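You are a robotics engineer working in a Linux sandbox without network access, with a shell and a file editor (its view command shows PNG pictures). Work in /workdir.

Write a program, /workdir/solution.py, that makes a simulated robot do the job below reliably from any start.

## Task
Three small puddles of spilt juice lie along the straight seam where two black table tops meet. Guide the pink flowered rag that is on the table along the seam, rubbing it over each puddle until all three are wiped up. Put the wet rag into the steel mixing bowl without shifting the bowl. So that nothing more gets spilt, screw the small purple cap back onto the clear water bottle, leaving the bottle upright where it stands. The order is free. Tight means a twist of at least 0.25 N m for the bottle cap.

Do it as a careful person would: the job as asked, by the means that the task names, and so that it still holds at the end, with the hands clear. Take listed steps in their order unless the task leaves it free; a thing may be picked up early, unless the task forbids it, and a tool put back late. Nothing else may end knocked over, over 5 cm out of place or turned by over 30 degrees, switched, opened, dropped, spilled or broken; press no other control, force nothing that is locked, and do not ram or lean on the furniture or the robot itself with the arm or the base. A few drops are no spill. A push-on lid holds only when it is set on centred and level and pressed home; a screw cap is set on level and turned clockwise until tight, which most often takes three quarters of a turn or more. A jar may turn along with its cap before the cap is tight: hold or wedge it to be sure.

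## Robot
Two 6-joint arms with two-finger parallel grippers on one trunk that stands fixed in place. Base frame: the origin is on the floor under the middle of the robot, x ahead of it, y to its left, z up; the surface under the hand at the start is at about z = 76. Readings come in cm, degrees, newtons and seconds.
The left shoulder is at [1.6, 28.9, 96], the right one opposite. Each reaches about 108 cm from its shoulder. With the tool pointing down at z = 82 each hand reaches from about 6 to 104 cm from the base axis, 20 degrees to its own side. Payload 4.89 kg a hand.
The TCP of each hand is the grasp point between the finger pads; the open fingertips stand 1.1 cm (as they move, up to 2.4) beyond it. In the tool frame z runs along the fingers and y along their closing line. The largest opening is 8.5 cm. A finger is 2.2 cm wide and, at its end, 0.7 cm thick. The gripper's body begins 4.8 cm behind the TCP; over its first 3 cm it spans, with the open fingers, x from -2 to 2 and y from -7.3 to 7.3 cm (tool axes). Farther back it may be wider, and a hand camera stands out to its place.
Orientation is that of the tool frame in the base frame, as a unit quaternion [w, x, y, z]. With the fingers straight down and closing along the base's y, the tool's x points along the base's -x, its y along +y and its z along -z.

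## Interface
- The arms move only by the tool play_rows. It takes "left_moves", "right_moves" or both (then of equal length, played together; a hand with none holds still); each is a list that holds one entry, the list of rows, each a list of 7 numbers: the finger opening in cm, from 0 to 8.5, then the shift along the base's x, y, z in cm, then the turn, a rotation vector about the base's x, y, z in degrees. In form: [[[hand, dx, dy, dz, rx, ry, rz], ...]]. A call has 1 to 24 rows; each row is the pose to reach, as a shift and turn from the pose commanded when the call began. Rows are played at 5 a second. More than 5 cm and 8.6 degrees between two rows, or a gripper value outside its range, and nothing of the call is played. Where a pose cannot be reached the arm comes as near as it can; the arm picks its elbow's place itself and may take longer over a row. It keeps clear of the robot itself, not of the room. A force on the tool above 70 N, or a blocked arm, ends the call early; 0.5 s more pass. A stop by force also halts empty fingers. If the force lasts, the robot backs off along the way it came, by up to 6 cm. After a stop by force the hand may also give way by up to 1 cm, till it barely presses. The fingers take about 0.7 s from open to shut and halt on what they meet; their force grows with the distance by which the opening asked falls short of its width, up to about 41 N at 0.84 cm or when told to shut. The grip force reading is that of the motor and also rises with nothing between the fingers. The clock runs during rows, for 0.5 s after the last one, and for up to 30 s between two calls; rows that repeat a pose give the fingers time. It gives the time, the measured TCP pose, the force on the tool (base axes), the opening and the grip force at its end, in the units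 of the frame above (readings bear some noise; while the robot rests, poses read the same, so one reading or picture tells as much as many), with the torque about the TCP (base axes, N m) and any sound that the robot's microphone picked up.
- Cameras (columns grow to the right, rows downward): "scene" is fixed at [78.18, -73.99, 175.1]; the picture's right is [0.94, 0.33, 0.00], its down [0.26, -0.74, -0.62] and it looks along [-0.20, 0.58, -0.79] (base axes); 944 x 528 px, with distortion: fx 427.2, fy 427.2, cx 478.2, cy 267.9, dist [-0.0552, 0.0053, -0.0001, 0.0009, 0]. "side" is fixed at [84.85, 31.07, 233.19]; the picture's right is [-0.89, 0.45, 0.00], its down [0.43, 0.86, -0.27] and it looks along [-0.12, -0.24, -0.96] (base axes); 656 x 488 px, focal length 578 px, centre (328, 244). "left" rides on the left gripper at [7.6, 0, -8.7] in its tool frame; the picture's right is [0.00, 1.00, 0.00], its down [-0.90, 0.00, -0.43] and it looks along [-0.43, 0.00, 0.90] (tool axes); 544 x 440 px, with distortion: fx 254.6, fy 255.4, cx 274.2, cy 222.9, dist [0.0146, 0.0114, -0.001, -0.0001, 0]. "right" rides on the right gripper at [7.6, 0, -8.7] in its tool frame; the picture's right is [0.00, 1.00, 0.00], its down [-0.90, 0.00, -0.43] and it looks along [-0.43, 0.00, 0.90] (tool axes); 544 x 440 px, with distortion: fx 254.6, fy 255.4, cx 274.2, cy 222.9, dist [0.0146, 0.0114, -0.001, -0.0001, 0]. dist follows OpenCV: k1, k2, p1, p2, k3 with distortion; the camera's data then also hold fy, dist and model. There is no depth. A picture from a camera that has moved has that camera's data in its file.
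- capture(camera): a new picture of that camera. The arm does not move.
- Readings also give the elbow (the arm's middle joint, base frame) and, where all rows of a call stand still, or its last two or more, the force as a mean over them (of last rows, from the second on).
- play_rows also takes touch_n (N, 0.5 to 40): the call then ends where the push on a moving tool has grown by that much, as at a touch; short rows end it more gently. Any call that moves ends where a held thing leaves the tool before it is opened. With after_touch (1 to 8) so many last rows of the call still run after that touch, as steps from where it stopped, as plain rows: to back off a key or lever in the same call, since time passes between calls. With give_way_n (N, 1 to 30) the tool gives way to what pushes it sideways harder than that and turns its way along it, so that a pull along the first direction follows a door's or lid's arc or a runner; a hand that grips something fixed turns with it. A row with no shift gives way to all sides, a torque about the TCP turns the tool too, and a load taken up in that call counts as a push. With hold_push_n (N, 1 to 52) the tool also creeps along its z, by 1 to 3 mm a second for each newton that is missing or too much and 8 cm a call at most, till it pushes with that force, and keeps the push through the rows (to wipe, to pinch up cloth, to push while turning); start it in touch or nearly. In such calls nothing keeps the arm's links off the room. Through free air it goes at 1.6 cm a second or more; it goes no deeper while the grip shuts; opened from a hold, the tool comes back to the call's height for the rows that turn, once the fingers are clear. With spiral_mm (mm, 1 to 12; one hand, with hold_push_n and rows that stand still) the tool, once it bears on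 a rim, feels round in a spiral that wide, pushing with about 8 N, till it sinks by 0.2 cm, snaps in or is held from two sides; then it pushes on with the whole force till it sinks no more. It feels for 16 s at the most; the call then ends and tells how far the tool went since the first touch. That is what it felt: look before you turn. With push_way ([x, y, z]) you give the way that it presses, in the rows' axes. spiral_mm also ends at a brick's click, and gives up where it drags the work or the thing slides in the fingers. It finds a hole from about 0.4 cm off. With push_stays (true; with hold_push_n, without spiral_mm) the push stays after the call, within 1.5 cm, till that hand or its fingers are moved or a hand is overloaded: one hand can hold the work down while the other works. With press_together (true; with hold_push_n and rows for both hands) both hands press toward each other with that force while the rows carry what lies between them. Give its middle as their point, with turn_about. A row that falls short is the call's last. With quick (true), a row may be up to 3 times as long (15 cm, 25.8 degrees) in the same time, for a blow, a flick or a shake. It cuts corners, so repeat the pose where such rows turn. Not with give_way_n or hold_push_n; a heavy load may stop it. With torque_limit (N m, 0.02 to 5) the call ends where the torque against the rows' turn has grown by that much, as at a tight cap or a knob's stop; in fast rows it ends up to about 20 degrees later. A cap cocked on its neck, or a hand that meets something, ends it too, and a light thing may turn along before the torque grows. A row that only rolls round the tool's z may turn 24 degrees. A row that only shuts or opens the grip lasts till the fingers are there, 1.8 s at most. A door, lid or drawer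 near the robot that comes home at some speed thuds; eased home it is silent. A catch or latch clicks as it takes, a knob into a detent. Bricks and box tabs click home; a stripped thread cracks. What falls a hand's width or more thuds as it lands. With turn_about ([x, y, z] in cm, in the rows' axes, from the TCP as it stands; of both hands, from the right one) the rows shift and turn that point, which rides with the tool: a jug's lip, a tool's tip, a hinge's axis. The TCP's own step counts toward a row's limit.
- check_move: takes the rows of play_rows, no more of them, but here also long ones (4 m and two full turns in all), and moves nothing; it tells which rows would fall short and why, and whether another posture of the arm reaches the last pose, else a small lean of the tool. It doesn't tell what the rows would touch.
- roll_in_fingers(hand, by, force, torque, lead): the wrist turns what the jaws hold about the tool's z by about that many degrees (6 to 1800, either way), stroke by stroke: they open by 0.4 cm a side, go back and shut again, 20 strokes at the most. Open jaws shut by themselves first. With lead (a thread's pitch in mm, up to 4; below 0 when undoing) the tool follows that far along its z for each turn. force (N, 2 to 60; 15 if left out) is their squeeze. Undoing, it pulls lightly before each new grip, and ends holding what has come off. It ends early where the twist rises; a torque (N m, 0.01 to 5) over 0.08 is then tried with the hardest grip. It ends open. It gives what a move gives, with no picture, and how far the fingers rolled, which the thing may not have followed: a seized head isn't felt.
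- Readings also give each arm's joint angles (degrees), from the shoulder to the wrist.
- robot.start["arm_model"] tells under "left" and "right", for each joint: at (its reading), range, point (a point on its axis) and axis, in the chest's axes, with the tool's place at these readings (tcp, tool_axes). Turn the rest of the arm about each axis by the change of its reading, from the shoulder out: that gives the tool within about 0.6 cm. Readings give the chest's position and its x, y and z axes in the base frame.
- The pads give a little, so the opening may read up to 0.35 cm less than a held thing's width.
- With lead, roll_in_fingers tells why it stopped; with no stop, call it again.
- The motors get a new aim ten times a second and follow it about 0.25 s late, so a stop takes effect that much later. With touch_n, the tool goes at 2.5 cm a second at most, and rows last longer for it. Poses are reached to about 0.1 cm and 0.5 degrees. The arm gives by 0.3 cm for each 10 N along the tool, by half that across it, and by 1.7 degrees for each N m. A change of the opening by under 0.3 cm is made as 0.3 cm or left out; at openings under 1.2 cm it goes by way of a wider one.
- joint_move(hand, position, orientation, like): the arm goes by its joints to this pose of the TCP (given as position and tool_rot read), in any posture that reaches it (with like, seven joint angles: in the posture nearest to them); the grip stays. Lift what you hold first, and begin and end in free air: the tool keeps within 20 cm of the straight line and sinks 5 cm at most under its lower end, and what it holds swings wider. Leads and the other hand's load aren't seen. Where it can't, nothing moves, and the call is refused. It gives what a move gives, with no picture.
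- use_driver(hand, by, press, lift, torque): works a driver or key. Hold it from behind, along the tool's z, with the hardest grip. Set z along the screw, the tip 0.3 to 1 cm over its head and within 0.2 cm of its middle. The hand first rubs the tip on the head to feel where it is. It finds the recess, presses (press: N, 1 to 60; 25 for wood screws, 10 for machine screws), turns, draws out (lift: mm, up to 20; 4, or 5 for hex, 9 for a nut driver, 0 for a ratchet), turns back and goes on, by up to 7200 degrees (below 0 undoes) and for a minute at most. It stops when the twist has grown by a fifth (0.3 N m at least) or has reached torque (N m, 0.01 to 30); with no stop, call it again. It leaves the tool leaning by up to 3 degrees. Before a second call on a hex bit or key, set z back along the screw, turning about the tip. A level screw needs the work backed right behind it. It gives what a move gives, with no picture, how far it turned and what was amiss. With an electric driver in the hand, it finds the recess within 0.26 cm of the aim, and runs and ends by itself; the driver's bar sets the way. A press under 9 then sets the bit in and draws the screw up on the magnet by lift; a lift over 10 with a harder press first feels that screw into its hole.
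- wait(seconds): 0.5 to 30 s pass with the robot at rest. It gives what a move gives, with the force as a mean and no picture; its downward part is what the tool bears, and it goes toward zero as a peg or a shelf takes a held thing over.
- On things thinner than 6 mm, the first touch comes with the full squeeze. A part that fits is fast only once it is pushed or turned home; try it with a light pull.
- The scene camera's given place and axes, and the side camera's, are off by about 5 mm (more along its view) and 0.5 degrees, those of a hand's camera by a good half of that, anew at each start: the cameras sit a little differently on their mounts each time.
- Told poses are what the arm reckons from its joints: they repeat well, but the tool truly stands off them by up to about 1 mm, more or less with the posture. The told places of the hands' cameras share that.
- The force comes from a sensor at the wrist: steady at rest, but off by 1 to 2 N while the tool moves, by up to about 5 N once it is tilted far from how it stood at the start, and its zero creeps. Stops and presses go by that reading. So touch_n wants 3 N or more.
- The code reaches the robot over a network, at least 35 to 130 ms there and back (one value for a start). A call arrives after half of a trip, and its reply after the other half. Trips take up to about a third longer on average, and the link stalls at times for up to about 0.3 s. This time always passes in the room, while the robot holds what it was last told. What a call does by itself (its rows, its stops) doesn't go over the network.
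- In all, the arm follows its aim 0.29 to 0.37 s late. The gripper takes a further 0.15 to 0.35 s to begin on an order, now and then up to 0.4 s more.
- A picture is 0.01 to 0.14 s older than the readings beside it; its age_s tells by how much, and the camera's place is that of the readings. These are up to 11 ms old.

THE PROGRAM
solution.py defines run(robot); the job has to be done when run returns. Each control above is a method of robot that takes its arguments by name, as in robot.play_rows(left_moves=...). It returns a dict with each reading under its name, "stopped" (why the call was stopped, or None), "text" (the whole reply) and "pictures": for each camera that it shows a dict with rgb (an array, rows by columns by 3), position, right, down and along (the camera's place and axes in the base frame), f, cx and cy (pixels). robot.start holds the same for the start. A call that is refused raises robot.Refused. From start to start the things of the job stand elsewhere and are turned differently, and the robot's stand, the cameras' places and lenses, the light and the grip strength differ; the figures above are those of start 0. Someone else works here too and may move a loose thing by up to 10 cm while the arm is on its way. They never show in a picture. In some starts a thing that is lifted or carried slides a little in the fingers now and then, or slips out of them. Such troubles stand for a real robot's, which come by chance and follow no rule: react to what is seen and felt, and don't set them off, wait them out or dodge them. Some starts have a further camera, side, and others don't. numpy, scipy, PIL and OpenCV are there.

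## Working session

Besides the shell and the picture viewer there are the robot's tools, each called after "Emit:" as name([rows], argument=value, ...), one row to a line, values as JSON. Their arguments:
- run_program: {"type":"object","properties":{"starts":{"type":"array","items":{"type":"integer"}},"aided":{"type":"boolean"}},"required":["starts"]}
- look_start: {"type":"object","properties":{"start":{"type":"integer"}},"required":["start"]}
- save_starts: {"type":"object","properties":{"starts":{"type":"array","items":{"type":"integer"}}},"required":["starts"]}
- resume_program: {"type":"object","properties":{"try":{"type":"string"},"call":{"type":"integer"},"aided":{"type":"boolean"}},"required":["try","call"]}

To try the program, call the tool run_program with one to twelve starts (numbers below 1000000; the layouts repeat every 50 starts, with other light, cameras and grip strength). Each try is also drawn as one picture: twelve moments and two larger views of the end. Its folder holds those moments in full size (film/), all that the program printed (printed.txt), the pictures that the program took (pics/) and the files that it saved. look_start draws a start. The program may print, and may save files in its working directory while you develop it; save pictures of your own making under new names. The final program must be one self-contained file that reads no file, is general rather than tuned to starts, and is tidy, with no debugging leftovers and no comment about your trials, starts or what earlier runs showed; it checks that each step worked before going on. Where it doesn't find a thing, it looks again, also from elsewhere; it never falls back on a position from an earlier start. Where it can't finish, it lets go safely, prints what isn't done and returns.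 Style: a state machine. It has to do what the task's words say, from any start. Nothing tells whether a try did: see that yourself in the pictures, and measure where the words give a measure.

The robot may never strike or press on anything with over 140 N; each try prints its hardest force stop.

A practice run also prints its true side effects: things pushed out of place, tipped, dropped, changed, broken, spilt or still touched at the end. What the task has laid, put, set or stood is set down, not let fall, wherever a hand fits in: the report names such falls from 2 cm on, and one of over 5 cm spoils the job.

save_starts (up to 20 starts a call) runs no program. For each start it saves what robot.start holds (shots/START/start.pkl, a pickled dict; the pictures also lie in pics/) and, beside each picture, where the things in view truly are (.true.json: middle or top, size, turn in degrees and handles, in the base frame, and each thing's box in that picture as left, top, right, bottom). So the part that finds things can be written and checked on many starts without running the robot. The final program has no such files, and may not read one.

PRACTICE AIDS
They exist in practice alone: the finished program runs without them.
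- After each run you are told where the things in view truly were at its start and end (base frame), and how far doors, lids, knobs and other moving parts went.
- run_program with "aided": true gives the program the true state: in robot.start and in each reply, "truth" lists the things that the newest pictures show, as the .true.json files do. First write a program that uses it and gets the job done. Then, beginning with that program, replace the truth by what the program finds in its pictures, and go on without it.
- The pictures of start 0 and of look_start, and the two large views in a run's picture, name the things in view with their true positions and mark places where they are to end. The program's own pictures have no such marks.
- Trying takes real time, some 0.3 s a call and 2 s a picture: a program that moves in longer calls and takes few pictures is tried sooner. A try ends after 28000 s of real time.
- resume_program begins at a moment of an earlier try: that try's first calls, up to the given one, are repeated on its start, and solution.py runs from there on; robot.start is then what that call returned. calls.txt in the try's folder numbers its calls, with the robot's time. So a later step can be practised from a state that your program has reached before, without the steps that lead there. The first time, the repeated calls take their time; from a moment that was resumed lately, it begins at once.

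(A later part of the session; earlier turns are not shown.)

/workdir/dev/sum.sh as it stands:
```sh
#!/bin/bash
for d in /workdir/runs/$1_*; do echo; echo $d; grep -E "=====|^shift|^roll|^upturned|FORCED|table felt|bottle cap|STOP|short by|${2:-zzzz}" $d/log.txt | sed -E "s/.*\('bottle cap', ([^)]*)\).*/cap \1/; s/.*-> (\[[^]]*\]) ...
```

Emit:
run_program(starts=[42,43,44,45,46,47,48], aided=true)

```text
start 42: the program ran to its end; ended at 202 s after 143 calls; force stops 2, the hardest at 70 N; side effects: bottle was pushed out of place; bottle/cap is still touched; picture: runs/036_start42/film.png
truly, at the start (base frame, cm): spare flowered rag middle [91.3, -42.1, 76.7], its own corners [[92.7, -27.9, 76.1], [85.5, -42.9, 76.2], [89.2, -55.9, 76.2], [94.5, -40.6, 78.5]], 41% lying open; steel mixing bowl middle [65.6, -11.5, 82.2], turned 6.0 degrees; water bottle middle [87.2, 41.1, 87.8], turned 38.0 degrees; bucket lid middle [55.6, 50.3, 103.8], turned 90.0 degrees; bottle cap middle [57.0, 22.0, 76.7], turned 90.0 degrees; red bucket middle [55.6, 50.3, 88.8], turned 90.0 degrees
truly, at the end (base frame, cm): spare flowered rag middle [91.3, -42.1, 76.7], its own corners [[92.7, -27.9, 76.1], [85.5, -42.9, 76.2], [89.2, -55.9, 76.2], [94.5, -40.6, 78.5]], 41% lying open; steel mixing bowl middle [65.6, -11.5, 82.2], turned 6.0 degrees; water bottle middle [53.1, 11.5, 90.2], turned 38.0 degrees; bottle cap middle [53.3, 11.4, 101.8], turned 129.0 degrees; birthday candle pack middle [76.7, 20.8, 76.9], turned 90.0 degrees; bucket lid middle [55.6, 50.3, 103.8], turned 90.0 degrees; torn wrapper middle [82.1, 11.3, 76.0], its own corners [[84.1, 7.7, 76.0], [82.9, 15.4, 76.0], [80.1, 15.0, 76.1], [81.3, 7.3, 76.0]], 100% lying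 open; red bucket middle [55.6, 50.3, 88.8], turned 90.0 degrees
truly, parts that move: carton lid turns from 0 (shut) to 115 (open) degrees: -0 at the start, -0 to -0 on the way, -0 at the end; glaze pail handle turns from 0 (shut) to 236 (open) degrees: -0 at the start, -0 to -0 on the way, -0 at the end
Something slipped out of the fingers at START_THREAD; looking for it.
Giving up at RETURN_CAP: the left arm is held up.
The left hand can't be cleared: Stuck('the left arm is held up')
Not done: the cap is not screwed tight onto the bottle; the puddles are not wiped up; the rag is not in the bowl.

start 43: the program ran to its end; ended at 144 s after 106 calls; force stops 2, the hardest at 78 N; side effects: bottle was pushed out of place; bottle is still touched; bottle/cap is still touched; picture: runs/036_start43/film.png
truly, at the start (base frame, cm): spare flowered rag middle [96.3, -37.1, 76.7], its own corners [[97.7, -22.9, 76.1], [90.5, -37.9, 76.2], [94.2, -50.9, 76.2], [99.5, -35.6, 78.5]], 41% lying open; steel mixing bowl middle [58.6, -4.8, 82.2], turned -40.0 degrees; water bottle middle [92.2, 46.1, 87.8], turned 38.0 degrees; bucket lid middle [60.6, 55.3, 103.8], turned 90.0 degrees; bottle cap middle [62.0, 27.0, 76.7], turned 90.0 degrees
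truly, at the end (base frame, cm): spare flowered rag middle [96.3, -37.1, 76.7], its own corners [[97.7, -22.9, 76.1], [90.5, -37.9, 76.2], [94.2, -50.9, 76.2], [99.5, -35.6, 78.5]], 41% lying open; steel mixing bowl middle [58.6, -4.8, 82.2], turned -40.0 degrees; water bottle middle [54.6, 18.9, 91.3], turned -17.0 degrees; bottle cap middle [54.6, 19.1, 103.0], turned 95.0 degrees; bucket lid middle [60.6, 55.3, 103.8], turned 90.0 degrees; birthday candle pack middle [81.7, 25.8, 76.9], turned 90.0 degrees; red bucket middle [60.6, 55.3, 88.8], turned 90.0 degrees; torn wrapper middle [87.1, 16.3, 76.0], its own corners [[89.1, 12.7, 76.0], [87.9, 20.4, 76.0], [85.1, 20.0, 76.1], [86.3, 12.3, 76.0]], 100% lying open
truly, parts that move: carton lid turns from 0 (shut) to 115 (open) degrees: -0 at the start, -0 to -0 on the way, -0 at the end
Giving up at RETURN_CAP: the left arm is held up.
The left hand can't be cleared: Stuck('the left arm is held up')
Not done: the cap is not screwed tight onto the bottle; the puddles are not wiped up; the rag is not in the bowl.

start 44: the program ran to its end; ended at 246 s after 172 calls; force stops 0; side effects: none; picture: runs/036_start44/film.png
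truly, at the start (base frame, cm): spare flowered rag middle [86.3, -47.1, 76.7], its own corners [[87.7, -32.9, 76.1], [80.5, -47.9, 76.2], [84.2, -60.9, 76.2], [89.5, -45.6, 78.5]], 41% lying open; steel mixing bowl middle [60.8, -15.2, 82.2], turned -91.0 degrees; water bottle middle [82.2, 36.1, 87.8], turned 38.0 degrees; bucket lid middle [50.6, 45.3, 103.8], turned 90.0 degrees; bottle cap middle [52.0, 17.0, 76.7], turned 90.0 degrees
truly, at the end (base frame, cm): spare flowered rag middle [86.3, -47.1, 76.7], its own corners [[87.7, -32.9, 76.1], [80.5, -47.9, 76.2], [84.2, -60.9, 76.2], [89.5, -45.6, 78.5]], 41% lying open; steel mixing bowl middle [60.8, -15.2, 82.2], turned -91.0 degrees; water bottle middle [82.3, 35.9, 87.8], turned 38.0 degrees; bottle cap middle [82.3, 35.9, 99.2], turned 21.0 degrees; carton lid middle [81.9, 54.6, 103.3], turned to -0.0 degrees (shut 0.0, open 115.0); birthday candle pack middle [71.7, 15.8, 76.9], turned 90.0 degrees; decorating set carton middle [81.9, 54.8, 98.5], turned 90.0 degrees; glaze pail lid middle [89.2, 54.5, 93.6], turned 32.0 degrees; torn wrapper middle [77.1, 6.3, 76.0], its own corners [[79.1, 2.7, 76.0], [77.9, 10.4, 76.0], [75.1, 10.0, 76.1], [76.3, 2.3, 76.0]], 100% lying open; berry filling pail lid middle [70.3, 55.2, 93.6], turned 82.0 degrees; glaze pail middle [89.2, 54.5, 84.6], turned 32.0 degrees; tape dispenser middle [96.9, -0.1, 81.1], turned 124.0 degrees; bucket lid middle [50.6, 45.3, 103.8], turned 90.0 degrees; glaze pail handle middle [90.6, 60.0, 88.2], turned to -0.0 degrees (shut 0.0, open 236.0); berry filling pail middle [70.3, 55.2, 84.6], turned 82.0 degrees; front old tape scrap middle [102.1, -1.0, 78.8], turned -146.0 degrees
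truly, parts that move: carton lid turns from 0 (shut) to 115 (open) degrees: -0 at the start, -0 to -0 on the way, -0 at the end; glaze pail handle turns from 0 (shut) to 236 (open) degrees: -0 at the start, -0 to -0 on the way, -0 at the end
Something slipped out of the fingers at SEAT_CAP; looking for it.
After 262 degrees the cap withstands a twist of 0.33 N m.
Not done: the puddles are not wiped up; the rag is not in the bowl.

start 45: the program ran to its end; ended at 238 s after 222 calls; force stops 0; side effects: bottle/cap tipped; picture: runs/036_start45/film.png
truly, at the start (base frame, cm): spare flowered rag middle [91.3, -42.1, 76.7], its own corners [[92.7, -27.9, 76.1], [85.5, -42.9, 76.2], [89.2, -55.9, 76.2], [94.5, -40.6, 78.5]], 41% lying open; steel mixing bowl middle [71.5, -11.3, 82.2], turned -109.0 degrees; water bottle middle [87.2, 41.1, 87.8], turned 38.0 degrees; bucket lid middle [55.6, 50.3, 103.8], turned 90.0 degrees
truly, at the end (base frame, cm): spare flowered rag middle [91.3, -42.1, 76.7], its own corners [[92.7, -27.9, 76.1], [85.5, -42.9, 76.2], [89.2, -55.9, 76.2], [94.5, -40.6, 78.5]], 41% lying open; steel mixing bowl middle [71.5, -11.3, 82.2], turned -109.0 degrees; water bottle middle [87.2, 41.1, 87.8], turned 38.0 degrees; bucket lid middle [55.6, 50.3, 103.8], turned 90.0 degrees; red bucket middle [55.6, 50.3, 88.8], turned 90.0 degrees
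truly, parts that move: carton lid turns from 0 (shut) to 115 (open) degrees: -0 at the start, -0 to -0 on the way, -0 at the end
Something slipped out of the fingers at SEAT_CAP; looking for it.
Something like the cap lies where no hand can get at it.
Something like the cap lies where no hand can get at it.
Something like the cap lies where no hand can get at it.
Something like the cap lies where no hand can get at it.
Something like the cap lies where no hand can get at it.
Giving up at FIND_CAP: the cap can't be found.
Not done: the cap is not screwed tight onto the bottle; the puddles are not wiped up; the rag is not in the bowl.

start 46: the program ran to its end; ended at 138 s after 93 calls; force stops 2, the hardest at 74 N; side effects: bottle was pushed out of place; bottle is still touched; bottle/cap is still touched; picture: runs/036_start46/film.png
truly, at the start (base frame, cm): spare flowered rag middle [91.3, -37.1, 76.7], its own corners [[92.7, -22.9, 76.1], [85.5, -37.9, 76.2], [89.2, -50.9, 76.2], [94.5, -35.6, 78.5]], 41% lying open; steel mixing bowl middle [69.8, -4.0, 82.2], turned 90.0 degrees; water bottle middle [87.2, 46.1, 87.8], turned 38.0 degrees; bucket lid middle [55.6, 55.3, 103.8], turned 90.0 degrees; bottle cap middle [57.0, 27.0, 76.7], turned 90.0 degrees
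truly, at the end (base frame, cm): spare flowered rag middle [91.3, -37.1, 76.7], its own corners [[92.7, -22.9, 76.1], [85.5, -37.9, 76.2], [89.2, -50.9, 76.2], [94.5, -35.6, 78.5]], 41% lying open; steel mixing bowl middle [69.8, -4.0, 82.2], turned 90.0 degrees; water bottle middle [50.6, 18.8, 91.7], turned 39.0 degrees; bottle cap middle [50.6, 18.8, 103.4], turned 143.0 degrees; bucket lid middle [55.6, 55.3, 103.8], turned 90.0 degrees; birthday candle pack middle [76.7, 25.8, 76.9], turned 90.0 degrees; red bucket middle [55.6, 55.3, 88.8], turned 90.0 degrees; torn wrapper middle [82.1, 16.3, 76.0], its own corners [[84.1, 12.7, 76.0], [82.9, 20.4, 76.0], [80.1, 20.0, 76.1], [81.3, 12.3, 76.0]], 100% lying open
truly, parts that move: carton lid turns from 0 (shut) to 115 (open) degrees: -0 at the start, -0 to -0 on the way, -0 at the end; glaze pail handle turns from 0 (shut) to 236 (open) degrees: -0 at the start, -0 to -0 on the way, -0 at the end
Something slipped out of the fingers at START_THREAD; looking for it.
Giving up at RETURN_CAP: the left arm is held up.
The left hand can't be cleared: Stuck('the left arm is held up')
Not done: the cap is not screwed tight onto the bottle; the puddles are not wiped up; the rag is not in the bowl.

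start 47: the program ran to its end; ended at 120 s after 81 calls; force stops 2, the hardest at 71 N; side effects: bottle was pushed out of place; bottle is still touched; bottle/cap is still touched; picture: runs/036_start47/film.png
truly, at the start (base frame, cm): spare flowered rag middle [91.3, -37.1, 76.7], its own corners [[92.7, -22.9, 76.1], [85.5, -37.9, 76.2], [89.2, -50.9, 76.2], [94.5, -35.6, 78.5]], 41% lying open; steel mixing bowl middle [56.5, -7.4, 82.2], turned -166.0 degrees; water bottle middle [87.2, 46.1, 87.8], turned 38.0 degrees; bucket lid middle [55.6, 55.3, 103.8], turned 90.0 degrees; bottle cap middle [57.0, 27.0, 76.7], turned 90.0 degrees; red bucket middle [55.6, 55.3, 88.8], turned 90.0 degrees; birthday candle pack middle [76.7, 25.9, 76.9], turned 90.0 degrees
truly, at the end (base frame, cm): spare flowered rag middle [91.3, -37.1, 76.7], its own corners [[92.7, -22.9, 76.1], [85.5, -37.9, 76.2], [89.2, -50.9, 76.2], [94.5, -35.6, 78.5]], 41% lying open; steel mixing bowl middle [56.5, -7.4, 82.2], turned -166.0 degrees; water bottle middle [49.3, 19.3, 91.3], turned 25.0 degrees; bottle cap middle [49.3, 19.2, 102.9], turned 90.0 degrees; bucket lid middle [55.6, 55.3, 103.8], turned 90.0 degrees; birthday candle pack middle [76.7, 25.9, 76.9], turned 90.0 degrees; red bucket middle [55.6, 55.3, 88.8], turned 90.0 degrees; torn wrapper middle [82.1, 16.3, 76.0], its own corners [[84.1, 12.7, 76.0], [82.9, 20.4, 76.0], [80.1, 20.0, 76.1], [81.3, 12.3, 76.0]], 100% lying open
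truly, parts that move: carton lid turns from 0 (shut) to 115 (open) degrees: -0 at the start, -0 to -0 on the way, -0 at the end
Giving up at RETURN_CAP: the left arm is held up.
The left hand can't be cleared: Stuck('the left arm is held up')
Not done: the cap is not screwed tight onto the bottle; the puddles are not wiped up; the rag is not in the bowl.

start 48: the program ran to its end; ended at 254 s after 165 calls; force stops 0; side effects: none; picture: runs/036_start48/film.png
truly, at the start (base frame, cm): spare flowered rag middle [96.3, -42.1, 76.7], its own corners [[97.7, -27.9, 76.1], [90.5, -42.9, 76.2], [94.2, -55.9, 76.2], [99.5, -40.6, 78.5]], 41% lying open; steel mixing bowl middle [59.2, -9.1, 82.2], turned -32.0 degrees; water bottle middle [92.2, 41.1, 87.8], turned 38.0 degrees; bucket lid middle [60.6, 50.3, 103.8], turned 90.0 degrees; bottle cap middle [62.0, 22.0, 76.7], turned 90.0 degrees
truly, at the end (base frame, cm): spare flowered rag middle [96.3, -42.1, 76.7], its own corners [[97.7, -27.9, 76.1], [90.5, -42.9, 76.2], [94.2, -55.9, 76.2], [99.5, -40.6, 78.5]], 41% lying open; steel mixing bowl middle [59.2, -9.1, 82.2], turned -32.0 degrees; water bottle middle [92.1, 41.0, 87.8], turned 39.0 degrees; bottle cap middle [92.1, 41.0, 99.2], turned -35.0 degrees; carton lid middle [91.9, 59.6, 103.3], turned to -0.0 degrees (shut 0.0, open 115.0); birthday candle pack middle [81.7, 20.8, 76.9], turned 90.0 degrees; decorating set carton middle [91.9, 59.8, 98.5], turned 90.0 degrees; glaze pail lid middle [99.2, 59.5, 93.6], turned 32.0 degrees; torn wrapper middle [87.1, 11.3, 76.0], its own corners [[89.1, 7.7, 76.0], [87.9, 15.4, 76.0], [85.1, 15.0, 76.1], [86.3, 7.3, 76.0]], 100% lying open; berry filling pail lid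 middle [80.3, 60.2, 93.6], turned 82.0 degrees; glaze pail middle [99.2, 59.5, 84.6], turned 32.0 degrees; tape dispenser middle [106.9, 4.9, 81.1], turned 124.0 degrees; bucket lid middle [60.6, 50.3, 103.8], turned 90.0 degrees; berry filling pail middle [80.3, 60.2, 84.6], turned 82.0 degrees; glaze pail handle middle [100.6, 65.0, 88.2], turned to -0.0 degrees (shut 0.0, open 236.0); front old tape scrap middle [112.1, 4.0, 78.8], turned -146.0 degrees
truly, parts that move: carton lid turns from 0 (shut) to 115 (open) degrees: -0 at the start, -0 to -0 on the way, -0 at the end; glaze pail handle turns from 0 (shut) to 236 (open) degrees: -0 at the start, -0 to -0 on the way, -0 at the end
Something slipped out of the fingers at SEAT_CAP; looking for it.
After 260 degrees the cap withstands a twist of 0.33 N m.
Not done: the puddles are not wiped up; the rag is not in the bowl.
```

```bash
cd /workdir; f(){ sed -E "s/\('(spare flower|steel mixing)'[^)]*\)//g" | grep -v '^routes\|^   label\|^fit' | cut -c1-250; }; for s in 46 47; do echo "#### $s"; sed -n '/===== seat_cap/,$p' runs/036_start$s/log.txt | f | head -60; done
```

```text
#### 46
===== seat_cap
[60] 87.2 l 4x[0.0, -0.42, -0.57, -0.58, -0.15, -0.06, -29.85]  -> [87.1, 46.03, 102.44] yaw 130.4 lean [0.0, -0.3] F [0.3, 0.6, 0.0] T [-0.09, 0.02, 0.0] w 3.12 g 24.8 
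[61] 90.8 l 18x[0.0, 0.0, 0.0, -1.8, 0.0, 0.0, 0.0] {'touch_n': 3} -> [87.1, 46.0, 101.17] yaw 130.5 lean [0.1, -0.3] F [0.4, -0.5, 1.5] T [-0.01, 0.07, -0.01] w 3.12 g 24.9 STOP stopped in row 15 (left hand): the force on the tool changed by as much
[62] capture left   ('water bottle', [87.1, 45.9, 87.8], 38.0, 1) ('bottle cap', [87.1, 46.0, 99.5], 144.0, 0)
held [-0.281 -0.268  2.443] [-0.276 -0.279  2.438] [-0.122  0.     2.481]
bottle seen [-0.093 -0.087]
peck [-0.02  0.07] [-0.04   0.033 -0.851] True
[63] 93.3 l 4x[3.6, 0.0, 0.0, 0.0, 0.0, 0.0, 0.0]  -> [87.1, 46.0, 101.18] yaw 130.5 lean [0.1, -0.3] F [0.4, -0.3, 1.1] T [0.02, 0.07, 0.0] w 3.6 g 0.1 
[64] 94.5 l 2x[3.6, 0.0, 0.0, 3.0, 0.0, 0.0, 0.0]  -> [87.1, 46.01, 104.16] yaw 130.5 lean [0.1, -0.3] F [-0.1, 0.5, 0.2] T [-0.08, -0.01, -0.01] w 3.6 g 0.1 
[65] 96.6 l 4x[0.0, 0.0, 0.0, 0.0, 0.0, 0.0, 0.0]  -> [87.09, 46.0, 104.21] yaw 130.5 lean [0.1, -0.3] F [0.0, 0.1, -0.1] T [-0.04, -0.01, 0.0] w 0.0 g 19.2 
FORCED DROP from [ 87.09  46.   104.21]
===== find_bottle
[67] 101.6 l 4x[5.2, 0.0, 0.0, 0.0, 0.0, 0.0, 0.0]  -> [87.09, 46.0, 104.21] yaw 130.5 lean [0.1, -0.3] F [0.0, 0.3, -0.1] T [-0.06, 0.0, 0.0] w 5.24 g 0.0 
[68] capture left   ('water bottle', [87.1, 45.8, 87.8], 38.0, 0) ('bottle cap', [87.1, 45.8, 99.4], 144.0, 0)
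[69] capture scene   ('water bottle', [87.1, 45.8, 87.8], 38.0, 0) ('bottle cap', [87.1, 45.8, 99.4], 144.0, 0)
[70] capture side   ('water bottle', [87.1, 45.8, 87.8], 38.0, 0) ('bottle cap', [87.1, 45.8, 99.4], 144.0, 0)
[71] 104.4 l 6x[5.2, 0.91, -13.0, 7.79, 0.82, -1.98, -40.45]  -> [88.04, 32.94, 111.98] yaw 89.8 lean [2.3, -0.2] F [-0.4, 0.5, 0.3] T [-0.08, -0.03, 0.02] w 5.24 g 0.0 
[72] capture left   ('water bottle', [87.1, 45.8, 87.8], 38.0, 0) ('bottle cap', [87.1, 45.8, 99.4], 144.0, 0)
bottle [88. 47.] [87.5 46.5]
wears cap 11.700000000000003
===== uncap_bottle
[73] 106.3 l 4x[5.2, -0.54, 9.56, -7.48, 0.16, 2.27, 0.16]  -> [87.43, 42.55, 104.55] yaw 89.8 lean [0.1, -0.1] F [0.5, 0.1, 1.1] T [0.0, 0.06, -0.01] w 5.24 g 0.1 
[74] capture left   ('water bottle', [87.1, 45.8, 87.8], 38.0, 0) ('bottle cap', [87.1, 45.8, 99.4], 144.0, 0)
[75] 109.3 l 9x[5.2, 0.01, 3.72, -0.05, 0.12, 0.02, -69.84]  -> [87.43, 46.3, 104.44] yaw 20.0 lean [0.2, 0.2] F [-0.1, -1.1, 0.3] T [0.14, 0.0, 0.01] w 5.24 g 0.2 
[76] capture left   ('water bottle', [87.1, 45.8, 87.8], 38.0, 0) ('bottle cap', [87.1, 45.8, 99.4], 144.0, 0)
[77] 111.6 l 6x[5.2, 0.01, -0.03, 0.06, -0.23, 0.14, 44.96]  -> [87.49, 46.23, 104.48] yaw 65.0 lean [-0.0, -0.2] F [-0.1, 0.5, -0.3] T [-0.06, -0.01, -0.01] w 5.24 g 0.1 
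[78] capture left   ('water bottle', [87.1, 45.8, 87.8], 38.0, 0) ('bottle cap', [87.1, 45.8, 99.4], 144.0, 0)
[79] 114.2 l 7x[5.2, -0.05, 0.04, 0.02, 0.16, 0.04, 50.0]  -> [87.42, 46.28, 104.53] yaw 115.2 lean [0.1, -0.1] F [0.8, -0.1, 0.5] T [0.0, 0.1, -0.02] w 5.24 g 0.1 
[80] capture left   ('water bottle', [87.1, 45.8, 87.8], 38.0, 0) ('bottle cap', [87.1, 45.8, 99.4], 144.0, 0)
[81] 116.5 l 6x[5.2, 0.02, -0.01, -0.03, 0.02, 0.12, 44.84]  -> [87.42, 46.3, 104.5] yaw 159.7 lean [-0.1, -0.3] F [-0.1, -0.2, 0.8] T [0.02, -0.02, 0.0] w 5.24 g 0.0 
[82] capture left   ('water bottle', [87.1, 45.8, 87.8], 38.0, 0) ('bottle cap', [87.1, 45.8, 99.4], 144.0, 0)
axis [87.034 45.757 -0.441 -0.393] [ 0.006  0.034 -0.006 -0.048  0.024  0.022 -0.023 -0.008] [-0.122  0.     2.481] 76.04
[83] 119.4 l 9x[5.2, -0.39, -0.54, -0.86, 0.26, -0.26, -69.72]  -> [87.08, 45.71, 103.58] yaw 90.2 lean [0.2, 0.0] F [0.5, 0.0, 0.7] T [-0.02, 0.07, -0.01] w 5.24 g 0.1 
[84] 121.5 l 7x[5.2, 0.0, 0.0, -2.0, 0.0, 0.0, 0.0] {'touch_n': 3} -> [87.08, 45.73, 101.62] yaw 90.2 lean [0.0, -0.0] F [0.2, 0.0, 1.2] T [-0.02, 0.03, -0.01] w 5.21 g 0.1 
[85] 123.7 l 4x[0.0, 0.0, 0.0, 0.0, 0.0, 0.0, 0.0]  -> [87.08, 45.73, 101.64] yaw 90.2 lean [0.2, 0.0] F [0.2, -0.1, 1.2] T [-0.01, 0.02, -0.01] w 3.04 g 24.9 
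[86] 125.5 l 5x[0.0, 0.0, 0.0, 2.0, 0.0, 0.0, 0.0]  -> [87.09, 45.69, 103.6] yaw 90.2 lean [0.0, -0.0] F [0.2, -0.2, -0.8] T [0.01, 0.05, -0.01] w 3.04 g 24.9 
===== return_cap
[87] 126.7 l 2x[0.0, 0.0, 0.0, 4.4, 0.0, 0.0, 0.0]  -> [87.04, 45.78, 108.05] yaw 90.2 lean [0.2, 0.0] F [0.3, -0.3, -0.8] T [0.03, 0.05, 0.0] w 3.04 g 24.4 
[88] 130.6 l 16x[0.0, -36.31, -27.11, -0.05, 0.0, 0.0, 0.0]  -> [50.78, 18.67, 108.0] yaw 90.2 lean [0.2, 0.0] F [0.9, 0.0, -0.3] T [-0.01, 0.13, 0.01] w 3.04 g 25.4 
[89] 132.5 l 9x[0.0, -0.05, 0.0, -26.8, 0.0, 0.0, 0.0]  -> [51.09, 18.55, 99.03] yaw 90.0 lean [0.5, -0.2] F [-1.3, -0.4, 5.8] T [-0.02, 0.07, -0.03] w 3.12 g 24.9 STOP stopped in row 6 (left hand): the force on the tool passed its limit at 74 N (the
[90] 133.9 l 3x[0.0, -0.31, 0.12, 8.97, 0.16, 0.32, 0.16]  -> [50.78, 18.71, 107.96] yaw 90.0 lean [0.5, 0.2] F [-0.4, 0.1, -1.1] T [-0.03, -0.06, 0.0] w 3.0 g 24.7 
[91] 135.1 l 2x[0.0, -0.05, -0.04, -4.96, -0.16, 0.32, 0.16]  -> [50.69, 18.66, 103.04] yaw 90.5 lean [0.2, -0.2] F [0.6, 0.4, 0.0] T [-0.05, 0.09, 0.01] w 3.0 g 24.8 
[92] 136.8 l 8x[0.0, 0.04, 0.01, -21.84, 0.16, 0.0, -0.32]  -> [51.16, 18.56, 98.87] yaw 90.5 lean [0.9, -0.2] F [-0.6, 0.2, 6.6] T [-0.06, 0.1, 0.0] w 3.29 g 24.2 STOP stopped in row 5 (left hand): the force on the tool passed its limit at 70 N (the
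[93] 137.9 l 2x[0.0, -0.47, 0.1, 4.17, 0.08, 0.73, -0.0]  -> [50.6, 18.66, 103.04] yaw 90.5 lean [0.2, -0.3] F [0.1, -0.2, -1.1] T [0.04, 0.03, 0.0] w 3.0 g 24.9 
#### 47
===== seat_cap
[61] 86.3 l 4x[0.0, -0.02, -0.35, -0.6, 0.06, -0.15, -29.72]  -> [87.1, 46.18, 102.39] yaw 130.2 lean [0.2, 0.2] F [-0.6, 0.7, -0.2] T [-0.11, -0.07, 0.01] w 3.05 g 36.8 
[62] 87.2 l 1x[0.0, 0.0, -0.05, 0.0, 0.0, 0.0, 0.0]  -> [87.1, 46.18, 102.37] yaw 130.2 lean [0.2, 0.2] F [-0.3, 0.6, -0.5] T [-0.08, -0.04, 0.01] w 3.05 g 36.5 
[63] 88.1 l 1x[0.0, 0.0, -0.05, 0.02, 0.0, 0.0, 0.0]  -> [87.08, 46.03, 102.4] yaw 130.1 lean [0.2, 0.2] F [-0.3, 0.5, -0.5] T [-0.07, -0.03, 0.0] w 3.05 g 36.7 
[64] 89.0 l 1x[0.0, 0.02, 0.1, -0.01, 0.0, 0.0, 0.0]  -> [87.07, 46.18, 102.41] yaw 130.2 lean [0.2, 0.2] F [-0.2, 0.5, -0.5] T [-0.07, -0.03, -0.01] w 3.05 g 36.4 
[65] 89.8 l 1x[0.0, 0.03, -0.05, -0.02, 0.0, 0.0, 0.0]  -> [87.14, 46.08, 102.37] yaw 130.1 lean [0.2, 0.2] F [0.0, 0.3, -0.6] T [-0.05, -0.01, -0.01] w 3.05 g 36.5 
[66] 90.7 l 1x[0.0, -0.04, 0.05, 0.02, 0.0, 0.0, 0.0]  -> [87.07, 46.17, 102.4] yaw 130.2 lean [0.2, 0.2] F [-0.1, 0.1, -0.2] T [-0.02, -0.02, 0.0] w 3.05 g 36.3 
[67] 91.6 l 1x[0.0, 0.03, -0.04, -0.01, 0.0, 0.0, 0.0]  -> [87.08, 46.17, 102.38] yaw 130.2 lean [0.2, 0.2] F [0.0, -0.2, -0.1] T [0.03, 0.0, -0.02] w 3.05 g 37.1 
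[68] 92.5 l 1x[0.0, 0.02, -0.04, 0.01, 0.0, 0.0, 0.0]  -> [87.17, 46.09, 102.35] yaw 130.1 lean [0.2, 0.2] F [-0.1, 0.1, -0.2] T [-0.03, -0.02, -0.01] w 3.05 g 36.5 
[69] 96.1 l 18x[0.0, 0.0, 0.0, -1.8, 0.0, 0.0, 0.0] {'touch_n': 3} -> [87.14, 46.09, 101.28] yaw 130.1 lean [0.3, 0.4] F [0.4, 1.1, 0.7] T [-0.07, 0.05, 0.01] w 3.05 g 36.6 STOP stopped in row 15 (left hand): the force on the tool changed by as much 
[70] capture left   ('water bottle', [87.1, 46.3, 87.8], 38.0, 1) ('bottle cap', [87.1, 46.2, 99.5], 130.0, 1)
held [-0.434  0.054  2.949] [-0.286  0.101  2.739] [-0.01  0.    2.4 ]
bottle seen [-0.004  0.194]
peck [-0.02  0.07] [ 0.032  0.049 -0.71 ] True
===== start_thread
[71] 98.9 l 8x[0.0, 0.0, 0.0, 0.0, 0.0, 0.0, 0.0] {'hold_push_n': 12.0} -> [87.14, 46.13, 101.27] yaw 130.2 lean [0.4, 0.3] F [0.0, 1.7, 11.7] T [-0.09, 0.11, 0.0] w 3.05 g 36.8 
[72] 102.7 l 16x[0.0, 0.0, 0.0, 0.0, 0.0, 0.0, -30.0] {'hold_push_n': 12.0, 'torque_limit': 0.15, 'turn_about': [0.00625909072276579, 0.02272575305822575, -2.3999034669082246]} -> [87.12, 46.17, 101.23] yaw 100.3 lean [0.6, 0.2] F [0.1, 0.8, 12.7] T 
[73] 106.6 l 16x[0.0, 0.0, 0.0, 0.0, 0.0, 0.0, 44.8] {'hold_push_n': 2, 'turn_about': [0.00625909072276579, 0.02272575305822575, -2.3999034669082246]} -> [87.17, 46.08, 101.22] yaw 144.8 lean [0.1, -0.0] F [-0.2, -0.5, 2.7] T [-0.15, -0.05, -0.02] w 
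[74] 108.5 l 6x[0.0, 0.0, 0.0, 1.5, 0.0, 0.0, 0.0]  -> [87.18, 46.09, 102.68] yaw 144.8 lean [-0.1, 0.1] F [-0.2, 0.3, -2.1] T [-0.04, -0.03, 0.0] w 3.05 g 36.5 
===== return_cap
[75] 109.8 l 2x[0.0, 0.0, 0.0, 5.32, 0.0, 0.0, 0.0]  -> [87.14, 46.17, 107.98] yaw 144.8 lean [-0.1, 0.0] F [-0.2, 0.5, -1.3] T [-0.08, -0.03, -0.02] w 3.05 g 36.3 
[76] 113.7 l 16x[0.0, -37.81, -27.11, 0.02, -0.46, -0.09, -54.67]  -> [49.33, 19.05, 108.03] yaw 90.4 lean [0.4, -0.4] F [0.8, 0.3, -0.9] T [-0.03, 0.11, 0.01] w 3.05 g 36.9 
[77] 115.4 l 10x[0.0, 0.0, 0.01, -27.54, 0.08, 0.57, -0.24]  -> [49.54, 18.89, 99.55] yaw 90.4 lean [0.6, -0.4] F [-0.1, -0.5, 1.6] T [0.09, -0.02, 0.02] w 3.0 g 37.3 STOP stopped in row 6 (left hand): the force on the tool passed its limit at 70 N (
[78] 116.7 l 3x[0.0, -0.21, 0.16, 8.48, -0.0, 0.16, -0.0]  -> [49.41, 19.07, 108.03] yaw 90.4 lean [0.6, -0.4] F [0.4, 0.5, -1.0] T [-0.08, 0.07, 0.01] w 3.0 g 36.7 
[79] 117.8 l 2x[0.0, -0.08, -0.01, -5.03, 0.08, 0.73, -0.25]  -> [49.26, 19.09, 103.0] yaw 90.4 lean [0.0, -0.3] F [-0.4, -0.2, -1.0] T [0.04, -0.07, 0.0] w 3.0 g 37.0 
[80] 119.2 l 8x[0.0, 0.07, -0.03, -22.51, -0.0, 0.16, -0.24]  -> [49.73, 19.01, 99.22] yaw 90.0 lean [0.2, -0.3] F [-2.1, 1.1, 5.1] T [-0.06, 0.28, 0.01] w 3.08 g 37.0 STOP stopped in row 4 (left hand): the force on the tool passed its limit at 71 N 
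[81] 120.2 l 2x[0.0, -0.47, 0.08, 3.78, -0.0, 0.16, 0.4]  -> [49.28, 19.1, 102.87] yaw 90.5 lean [0.6, -0.4] F [0.3, 0.9, -1.4] T [-0.14, 0.05, 0.0] w 3.0 g 36.5 
```

```bash
cd /workdir; f(){ sed -E "s/\('(spare flower|steel mixing)'[^)]*\)//g" | grep -v '^routes\|^   label\|^fit' | cut -c1-230; }; for s in 44; do echo "#### $s"; sed -n '/FORCED DROP/,/===== find_cap/p' runs/036_start$s/log.txt | f | head -40; done; dev/sum.sh 036 'peck|twist|wears' | sed -n '/start42/,/start43/p' | cut -c1-300
```

```text
#### 44
FORCED DROP from [ 82.28  36.4  105.58]
===== find_bottle
[66] 94.4 l 4x[5.2, 0.0, 0.0, 0.0, 0.0, 0.0, 0.0]  -> [82.28, 36.4, 105.58] yaw 130.3 lean [-0.1, 0.0] F [0.0, 0.1, -0.3] T [-0.02, 0.0, 0.0] w 5.28 g 0.1 
[67] capture left   ('water bottle', [82.2, 36.1, 87.8], 38.0, 0) ('bottle cap', [82.4, 36.9, 99.6], -176.0, 49)
[68] capture scene   ('water bottle', [82.2, 36.1, 87.8], 38.0, 0) ('bottle cap', [82.4, 36.9, 99.6], -176.0, 49)
[69] capture side   ('water bottle', [82.2, 36.1, 87.8], 38.0, 0) ('bottle cap', [82.4, 36.9, 99.6], -176.0, 49)
[70] 97.0 l 6x[5.2, -0.78, -14.9, 6.42, -0.08, -0.08, -40.31]  -> [81.46, 21.48, 111.99] yaw 89.8 lean [0.2, -0.0] F [0.1, 0.3, -0.3] T [-0.05, 0.02, 0.01] w 5.28 g 0.1 
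[71] capture left   ('water bottle', [82.2, 36.1, 87.8], 38.0, 0) ('bottle cap', [82.4, 36.9, 99.6], -176.0, 49)
bottle [81.5 35.5] [82.5 36. ]
wears cap 6.480000000000001
===== uncap_bottle
[72] 98.8 l 4x[5.2, 1.04, 10.52, -7.49, 0.0, 0.16, 0.16]  -> [82.45, 32.0, 104.6] yaw 90.0 lean [0.1, -0.2] F [0.0, 0.3, -0.1] T [-0.04, 0.0, 0.0] w 5.28 g 0.1 
[73] capture left   ('water bottle', [82.2, 36.1, 87.8], 38.0, 0) ('bottle cap', [82.4, 36.9, 99.6], -176.0, 49)
[74] 101.6 l 9x[5.2, -0.06, 4.23, -0.1, 0.26, -0.08, -70.0]  -> [82.44, 36.22, 104.45] yaw 19.8 lean [0.2, 0.0] F [0.0, -0.2, -0.1] T [0.03, -0.01, 0.0] w 5.28 g 0.1 
[75] capture left   ('water bottle', [82.2, 36.1, 87.8], 38.0, 0) ('bottle cap', [82.4, 36.9, 99.6], -176.0, 49)
[76] 103.9 l 6x[5.2, -0.05, 0.01, 0.05, -0.13, 0.2, 45.19]  -> [82.39, 36.23, 104.5] yaw 65.2 lean [-0.1, 0.2] F [-0.1, -0.3, -0.2] T [0.05, -0.02, 0.02] w 5.28 g 0.0 
[77] capture left   ('water bottle', [82.2, 36.1, 87.8], 38.0, 0) ('bottle cap', [82.4, 36.9, 99.6], -176.0, 49)
[78] 106.3 l 7x[5.2, -0.0, -0.0, 0.0, -0.13, -0.2, 49.75]  -> [82.38, 36.25, 104.46] yaw 114.7 lean [0.0, -0.0] F [0.4, 0.1, -0.1] T [-0.02, 0.06, 0.0] w 5.28 g 0.0 
[79] capture left   ('water bottle', [82.2, 36.1, 87.8], 38.0, 0) ('bottle cap', [82.4, 36.9, 99.6], -176.0, 49)
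[80] 108.5 l 6x[5.2, 0.01, -0.02, 0.04, 0.0, 0.0, 45.25]  -> [82.35, 36.18, 104.52] yaw 160.0 lean [0.1, -0.1] F [0.2, 0.3, -0.4] T [-0.04, 0.03, -0.01] w 5.28 g 0.1 
[81] capture left   ('water bottle', [82.2, 36.1, 87.8], 38.0, 0) ('bottle cap', [82.4, 36.9, 99.6], -176.0, 49)
axis [82.241 35.956 -0.326 -0.136] [-0.004  0.02   0.003 -0.013  0.026 -0.005 -0.025 -0.001] [-0.013  0.     2.41 ] 76.06
[82] 111.4 l 9x[5.2, -0.11, -0.22, -0.86, 0.17, -0.0, -69.96]  -> [82.31, 36.0, 103.64] yaw 90.2 lean [-0.2, -0.0] F [-0.1, 0.6, 0.4] T [-0.08, -0.01, 0.02] w 5.28 g 0.0 
[83] 113.5 l 7x[5.2, 0.0, 0.0, -2.0, 0.0, 0.0, 0.0] {'touch_n': 3} -> [82.32, 36.03, 101.68] yaw 90.3 lean [-0.2, -0.0] F [0.0, 0.0, 0.1] T [0.01, 0.01, 0.01] w 5.28 g 0.0 
[84] 115.6 l 4x[0.0, 0.0, 0.0, 0.0, 0.0, 0.0, 0.0]  -> [82.32, 36.02, 101.68] yaw 90.3 lean [-0.2, -0.0] F [0.1, 0.0, 0.2] T [0.0, 0.01, 0.01] w 3.16 g 25.2 
[85] 117.3 l 5x[0.0, 0.0, 0.0, 2.0, 0.0, 0.0, 0.0]  -> [82.31, 36.01, 103.64] yaw 90.3 lean [-0.2, -0.0] F [-0.1, 0.3, -0.3] T [-0.06, 0.0, 0.0] w 3.16 g 24.2 
===== return_cap
[86] 118.5 l 2x[0.0, 0.0, 0.0, 4.36, 0.0, 0.0, 0.0]  -> [82.34, 36.03, 108.01] yaw 90.3 lean [-0.2, -0.0] F [-0.1, 0.2, -0.4] T [-0.04, 0.0, 0.0] w 3.16 g 24.7 
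[87] 122.4 l 16x[0.0, -33.15, -33.19, -0.01, 0.0, 0.0, 0.0]  -> [49.08, 2.79, 108.01] yaw 90.3 lean [-0.2, -0.0] F [0.3, 0.0, -0.2] T [0.0, 0.06, 0.0] w 3.16 g 25.1 
[88] 124.9 l 9x[0.0, 0.11, 0.05, -26.81, 0.0, 0.0, 0.0]  -> [49.26, 2.8, 81.21] yaw 90.3 lean [0.0, -0.0] F [-0.1, -0.6, -0.1] T [0.08, 0.01, 0.01] w 3.16 g 24.7 
[89] 127.2 l 15x[0.0, -0.07, 0.04, -3.51, 0.0, 0.0, 0.0] {'touch_n': 3} -> [49.25, 2.82, 79.73] yaw 90.3 lean [-0.2, -0.0] F [0.1, 0.1, 0.9] T [-0.03, 0.01, 0.01] w 3.16 g 24.7 STOP stopped in row 9 (left hand): the force on the t
[90] 129.1 l 4x[5.2, 0.0, 0.0, 0.0, 0.0, 0.0, 0.0]  -> [49.25, 2.82, 79.73] yaw 90.3 lean [-0.2, -0.0] F [-0.1, 0.2, -0.3] T [-0.03, 0.0, 0.02] w 5.2 g 0.1 
[91] 130.2 l 2x[5.2, 0.0, 0.0, 6.0, 0.0, 0.0, 0.0]  -> [49.14, 2.84, 85.73] yaw 90.3 lean [0.1, -0.1] F [-0.5, 0.1, -0.6] T [-0.02, -0.06, -0.02] w 5.2 g 0.0 
===== find_cap
/workdir/runs/036_start42
FORCED variant 0|
 survey|
 find_bottle|wears cap 0.020000000000000004|
 find_cap|
 shift_cap|cap [57.0, 22.0, 76.7], 90.0, 0|upturned [3.1  3.25] 0.0|cap [57.0, 22.0, 76.7], 90.0, 0|upturned [3.45 2.95] 0.01|shift right [57.104 22.093] -0.0 [53. 11.] 0|table felt 0.04000000000000625|
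 take_cap|cap [52.9, 11.0, 76.7], 90.0, 0|upturned [3.15 3.2 ] 0.01|cap [52.9, 11.0, 76.7], 90.0, 0|upturned [3.   3.45] 0.03|table felt -0.01999999999999602|cap [53.2, 11.2, 76.7], 90.0, 0|
 aim_cap|cap [87.1, 38.0, 100.6], 90.0, 0|cap [87.2, 41.6, 100.4], 20.0, 0|cap [87.2, 41.6, 100.5], 65.0, 0|cap [87.2, 41.6, 100.6], 115.0, 0|cap [87.2, 41.6, 100.5], 160.0, 0|
 return_cap|
 find_cap|cap [53.1, 11.1, 76.7], 90.0, 0|
 take_cap|cap [53.1, 11.1, 76.7], 90.0, 0|upturned [3.15 3.2 ] 0.0|cap [53.1, 11.1, 76.7], 90.0, 0|upturned [3.   3.45] 0.03|table felt 0.0|cap [53.4, 11.4, 76.7], 89.0, 0|
 aim_cap|cap [87.2, 37.1, 101.5], 90.0, 1|cap [87.1, 41.7, 101.5], 20.0, 1|cap [87.2, 41.6, 101.5], 65.0, 0|cap [87.2, 41.7, 101.6], 114.0, 0|cap [87.2, 41.7, 101.5], 160.0, 1|
 seat_cap|cap [87.2, 41.2, 100.2], 130.0, 1|peck [-0.02  0.07] [-0.031  0.058 -0.047] True|cap [87.2, 41.3, 100.2], 130.0, 1|peck [-0.01  0.14] [ 0.027  0.124 -0.047] True|cap [87.2, 41.1, 99.4], 129.0, 0|peck [-0.01 -0.02] [-0.011  0.017 -0.827] True|FORCED DROP from [ 87.19  41.16 103.88]|
 find_bottle|cap [87.2, 41.1, 99.4], 129.0, 0|wears cap 10.880000000000003|
 uncap_bottle|cap [87.2, 41.1, 99.4], 129.0, 0|
 return_cap|
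/workdir/runs/036_start43
```

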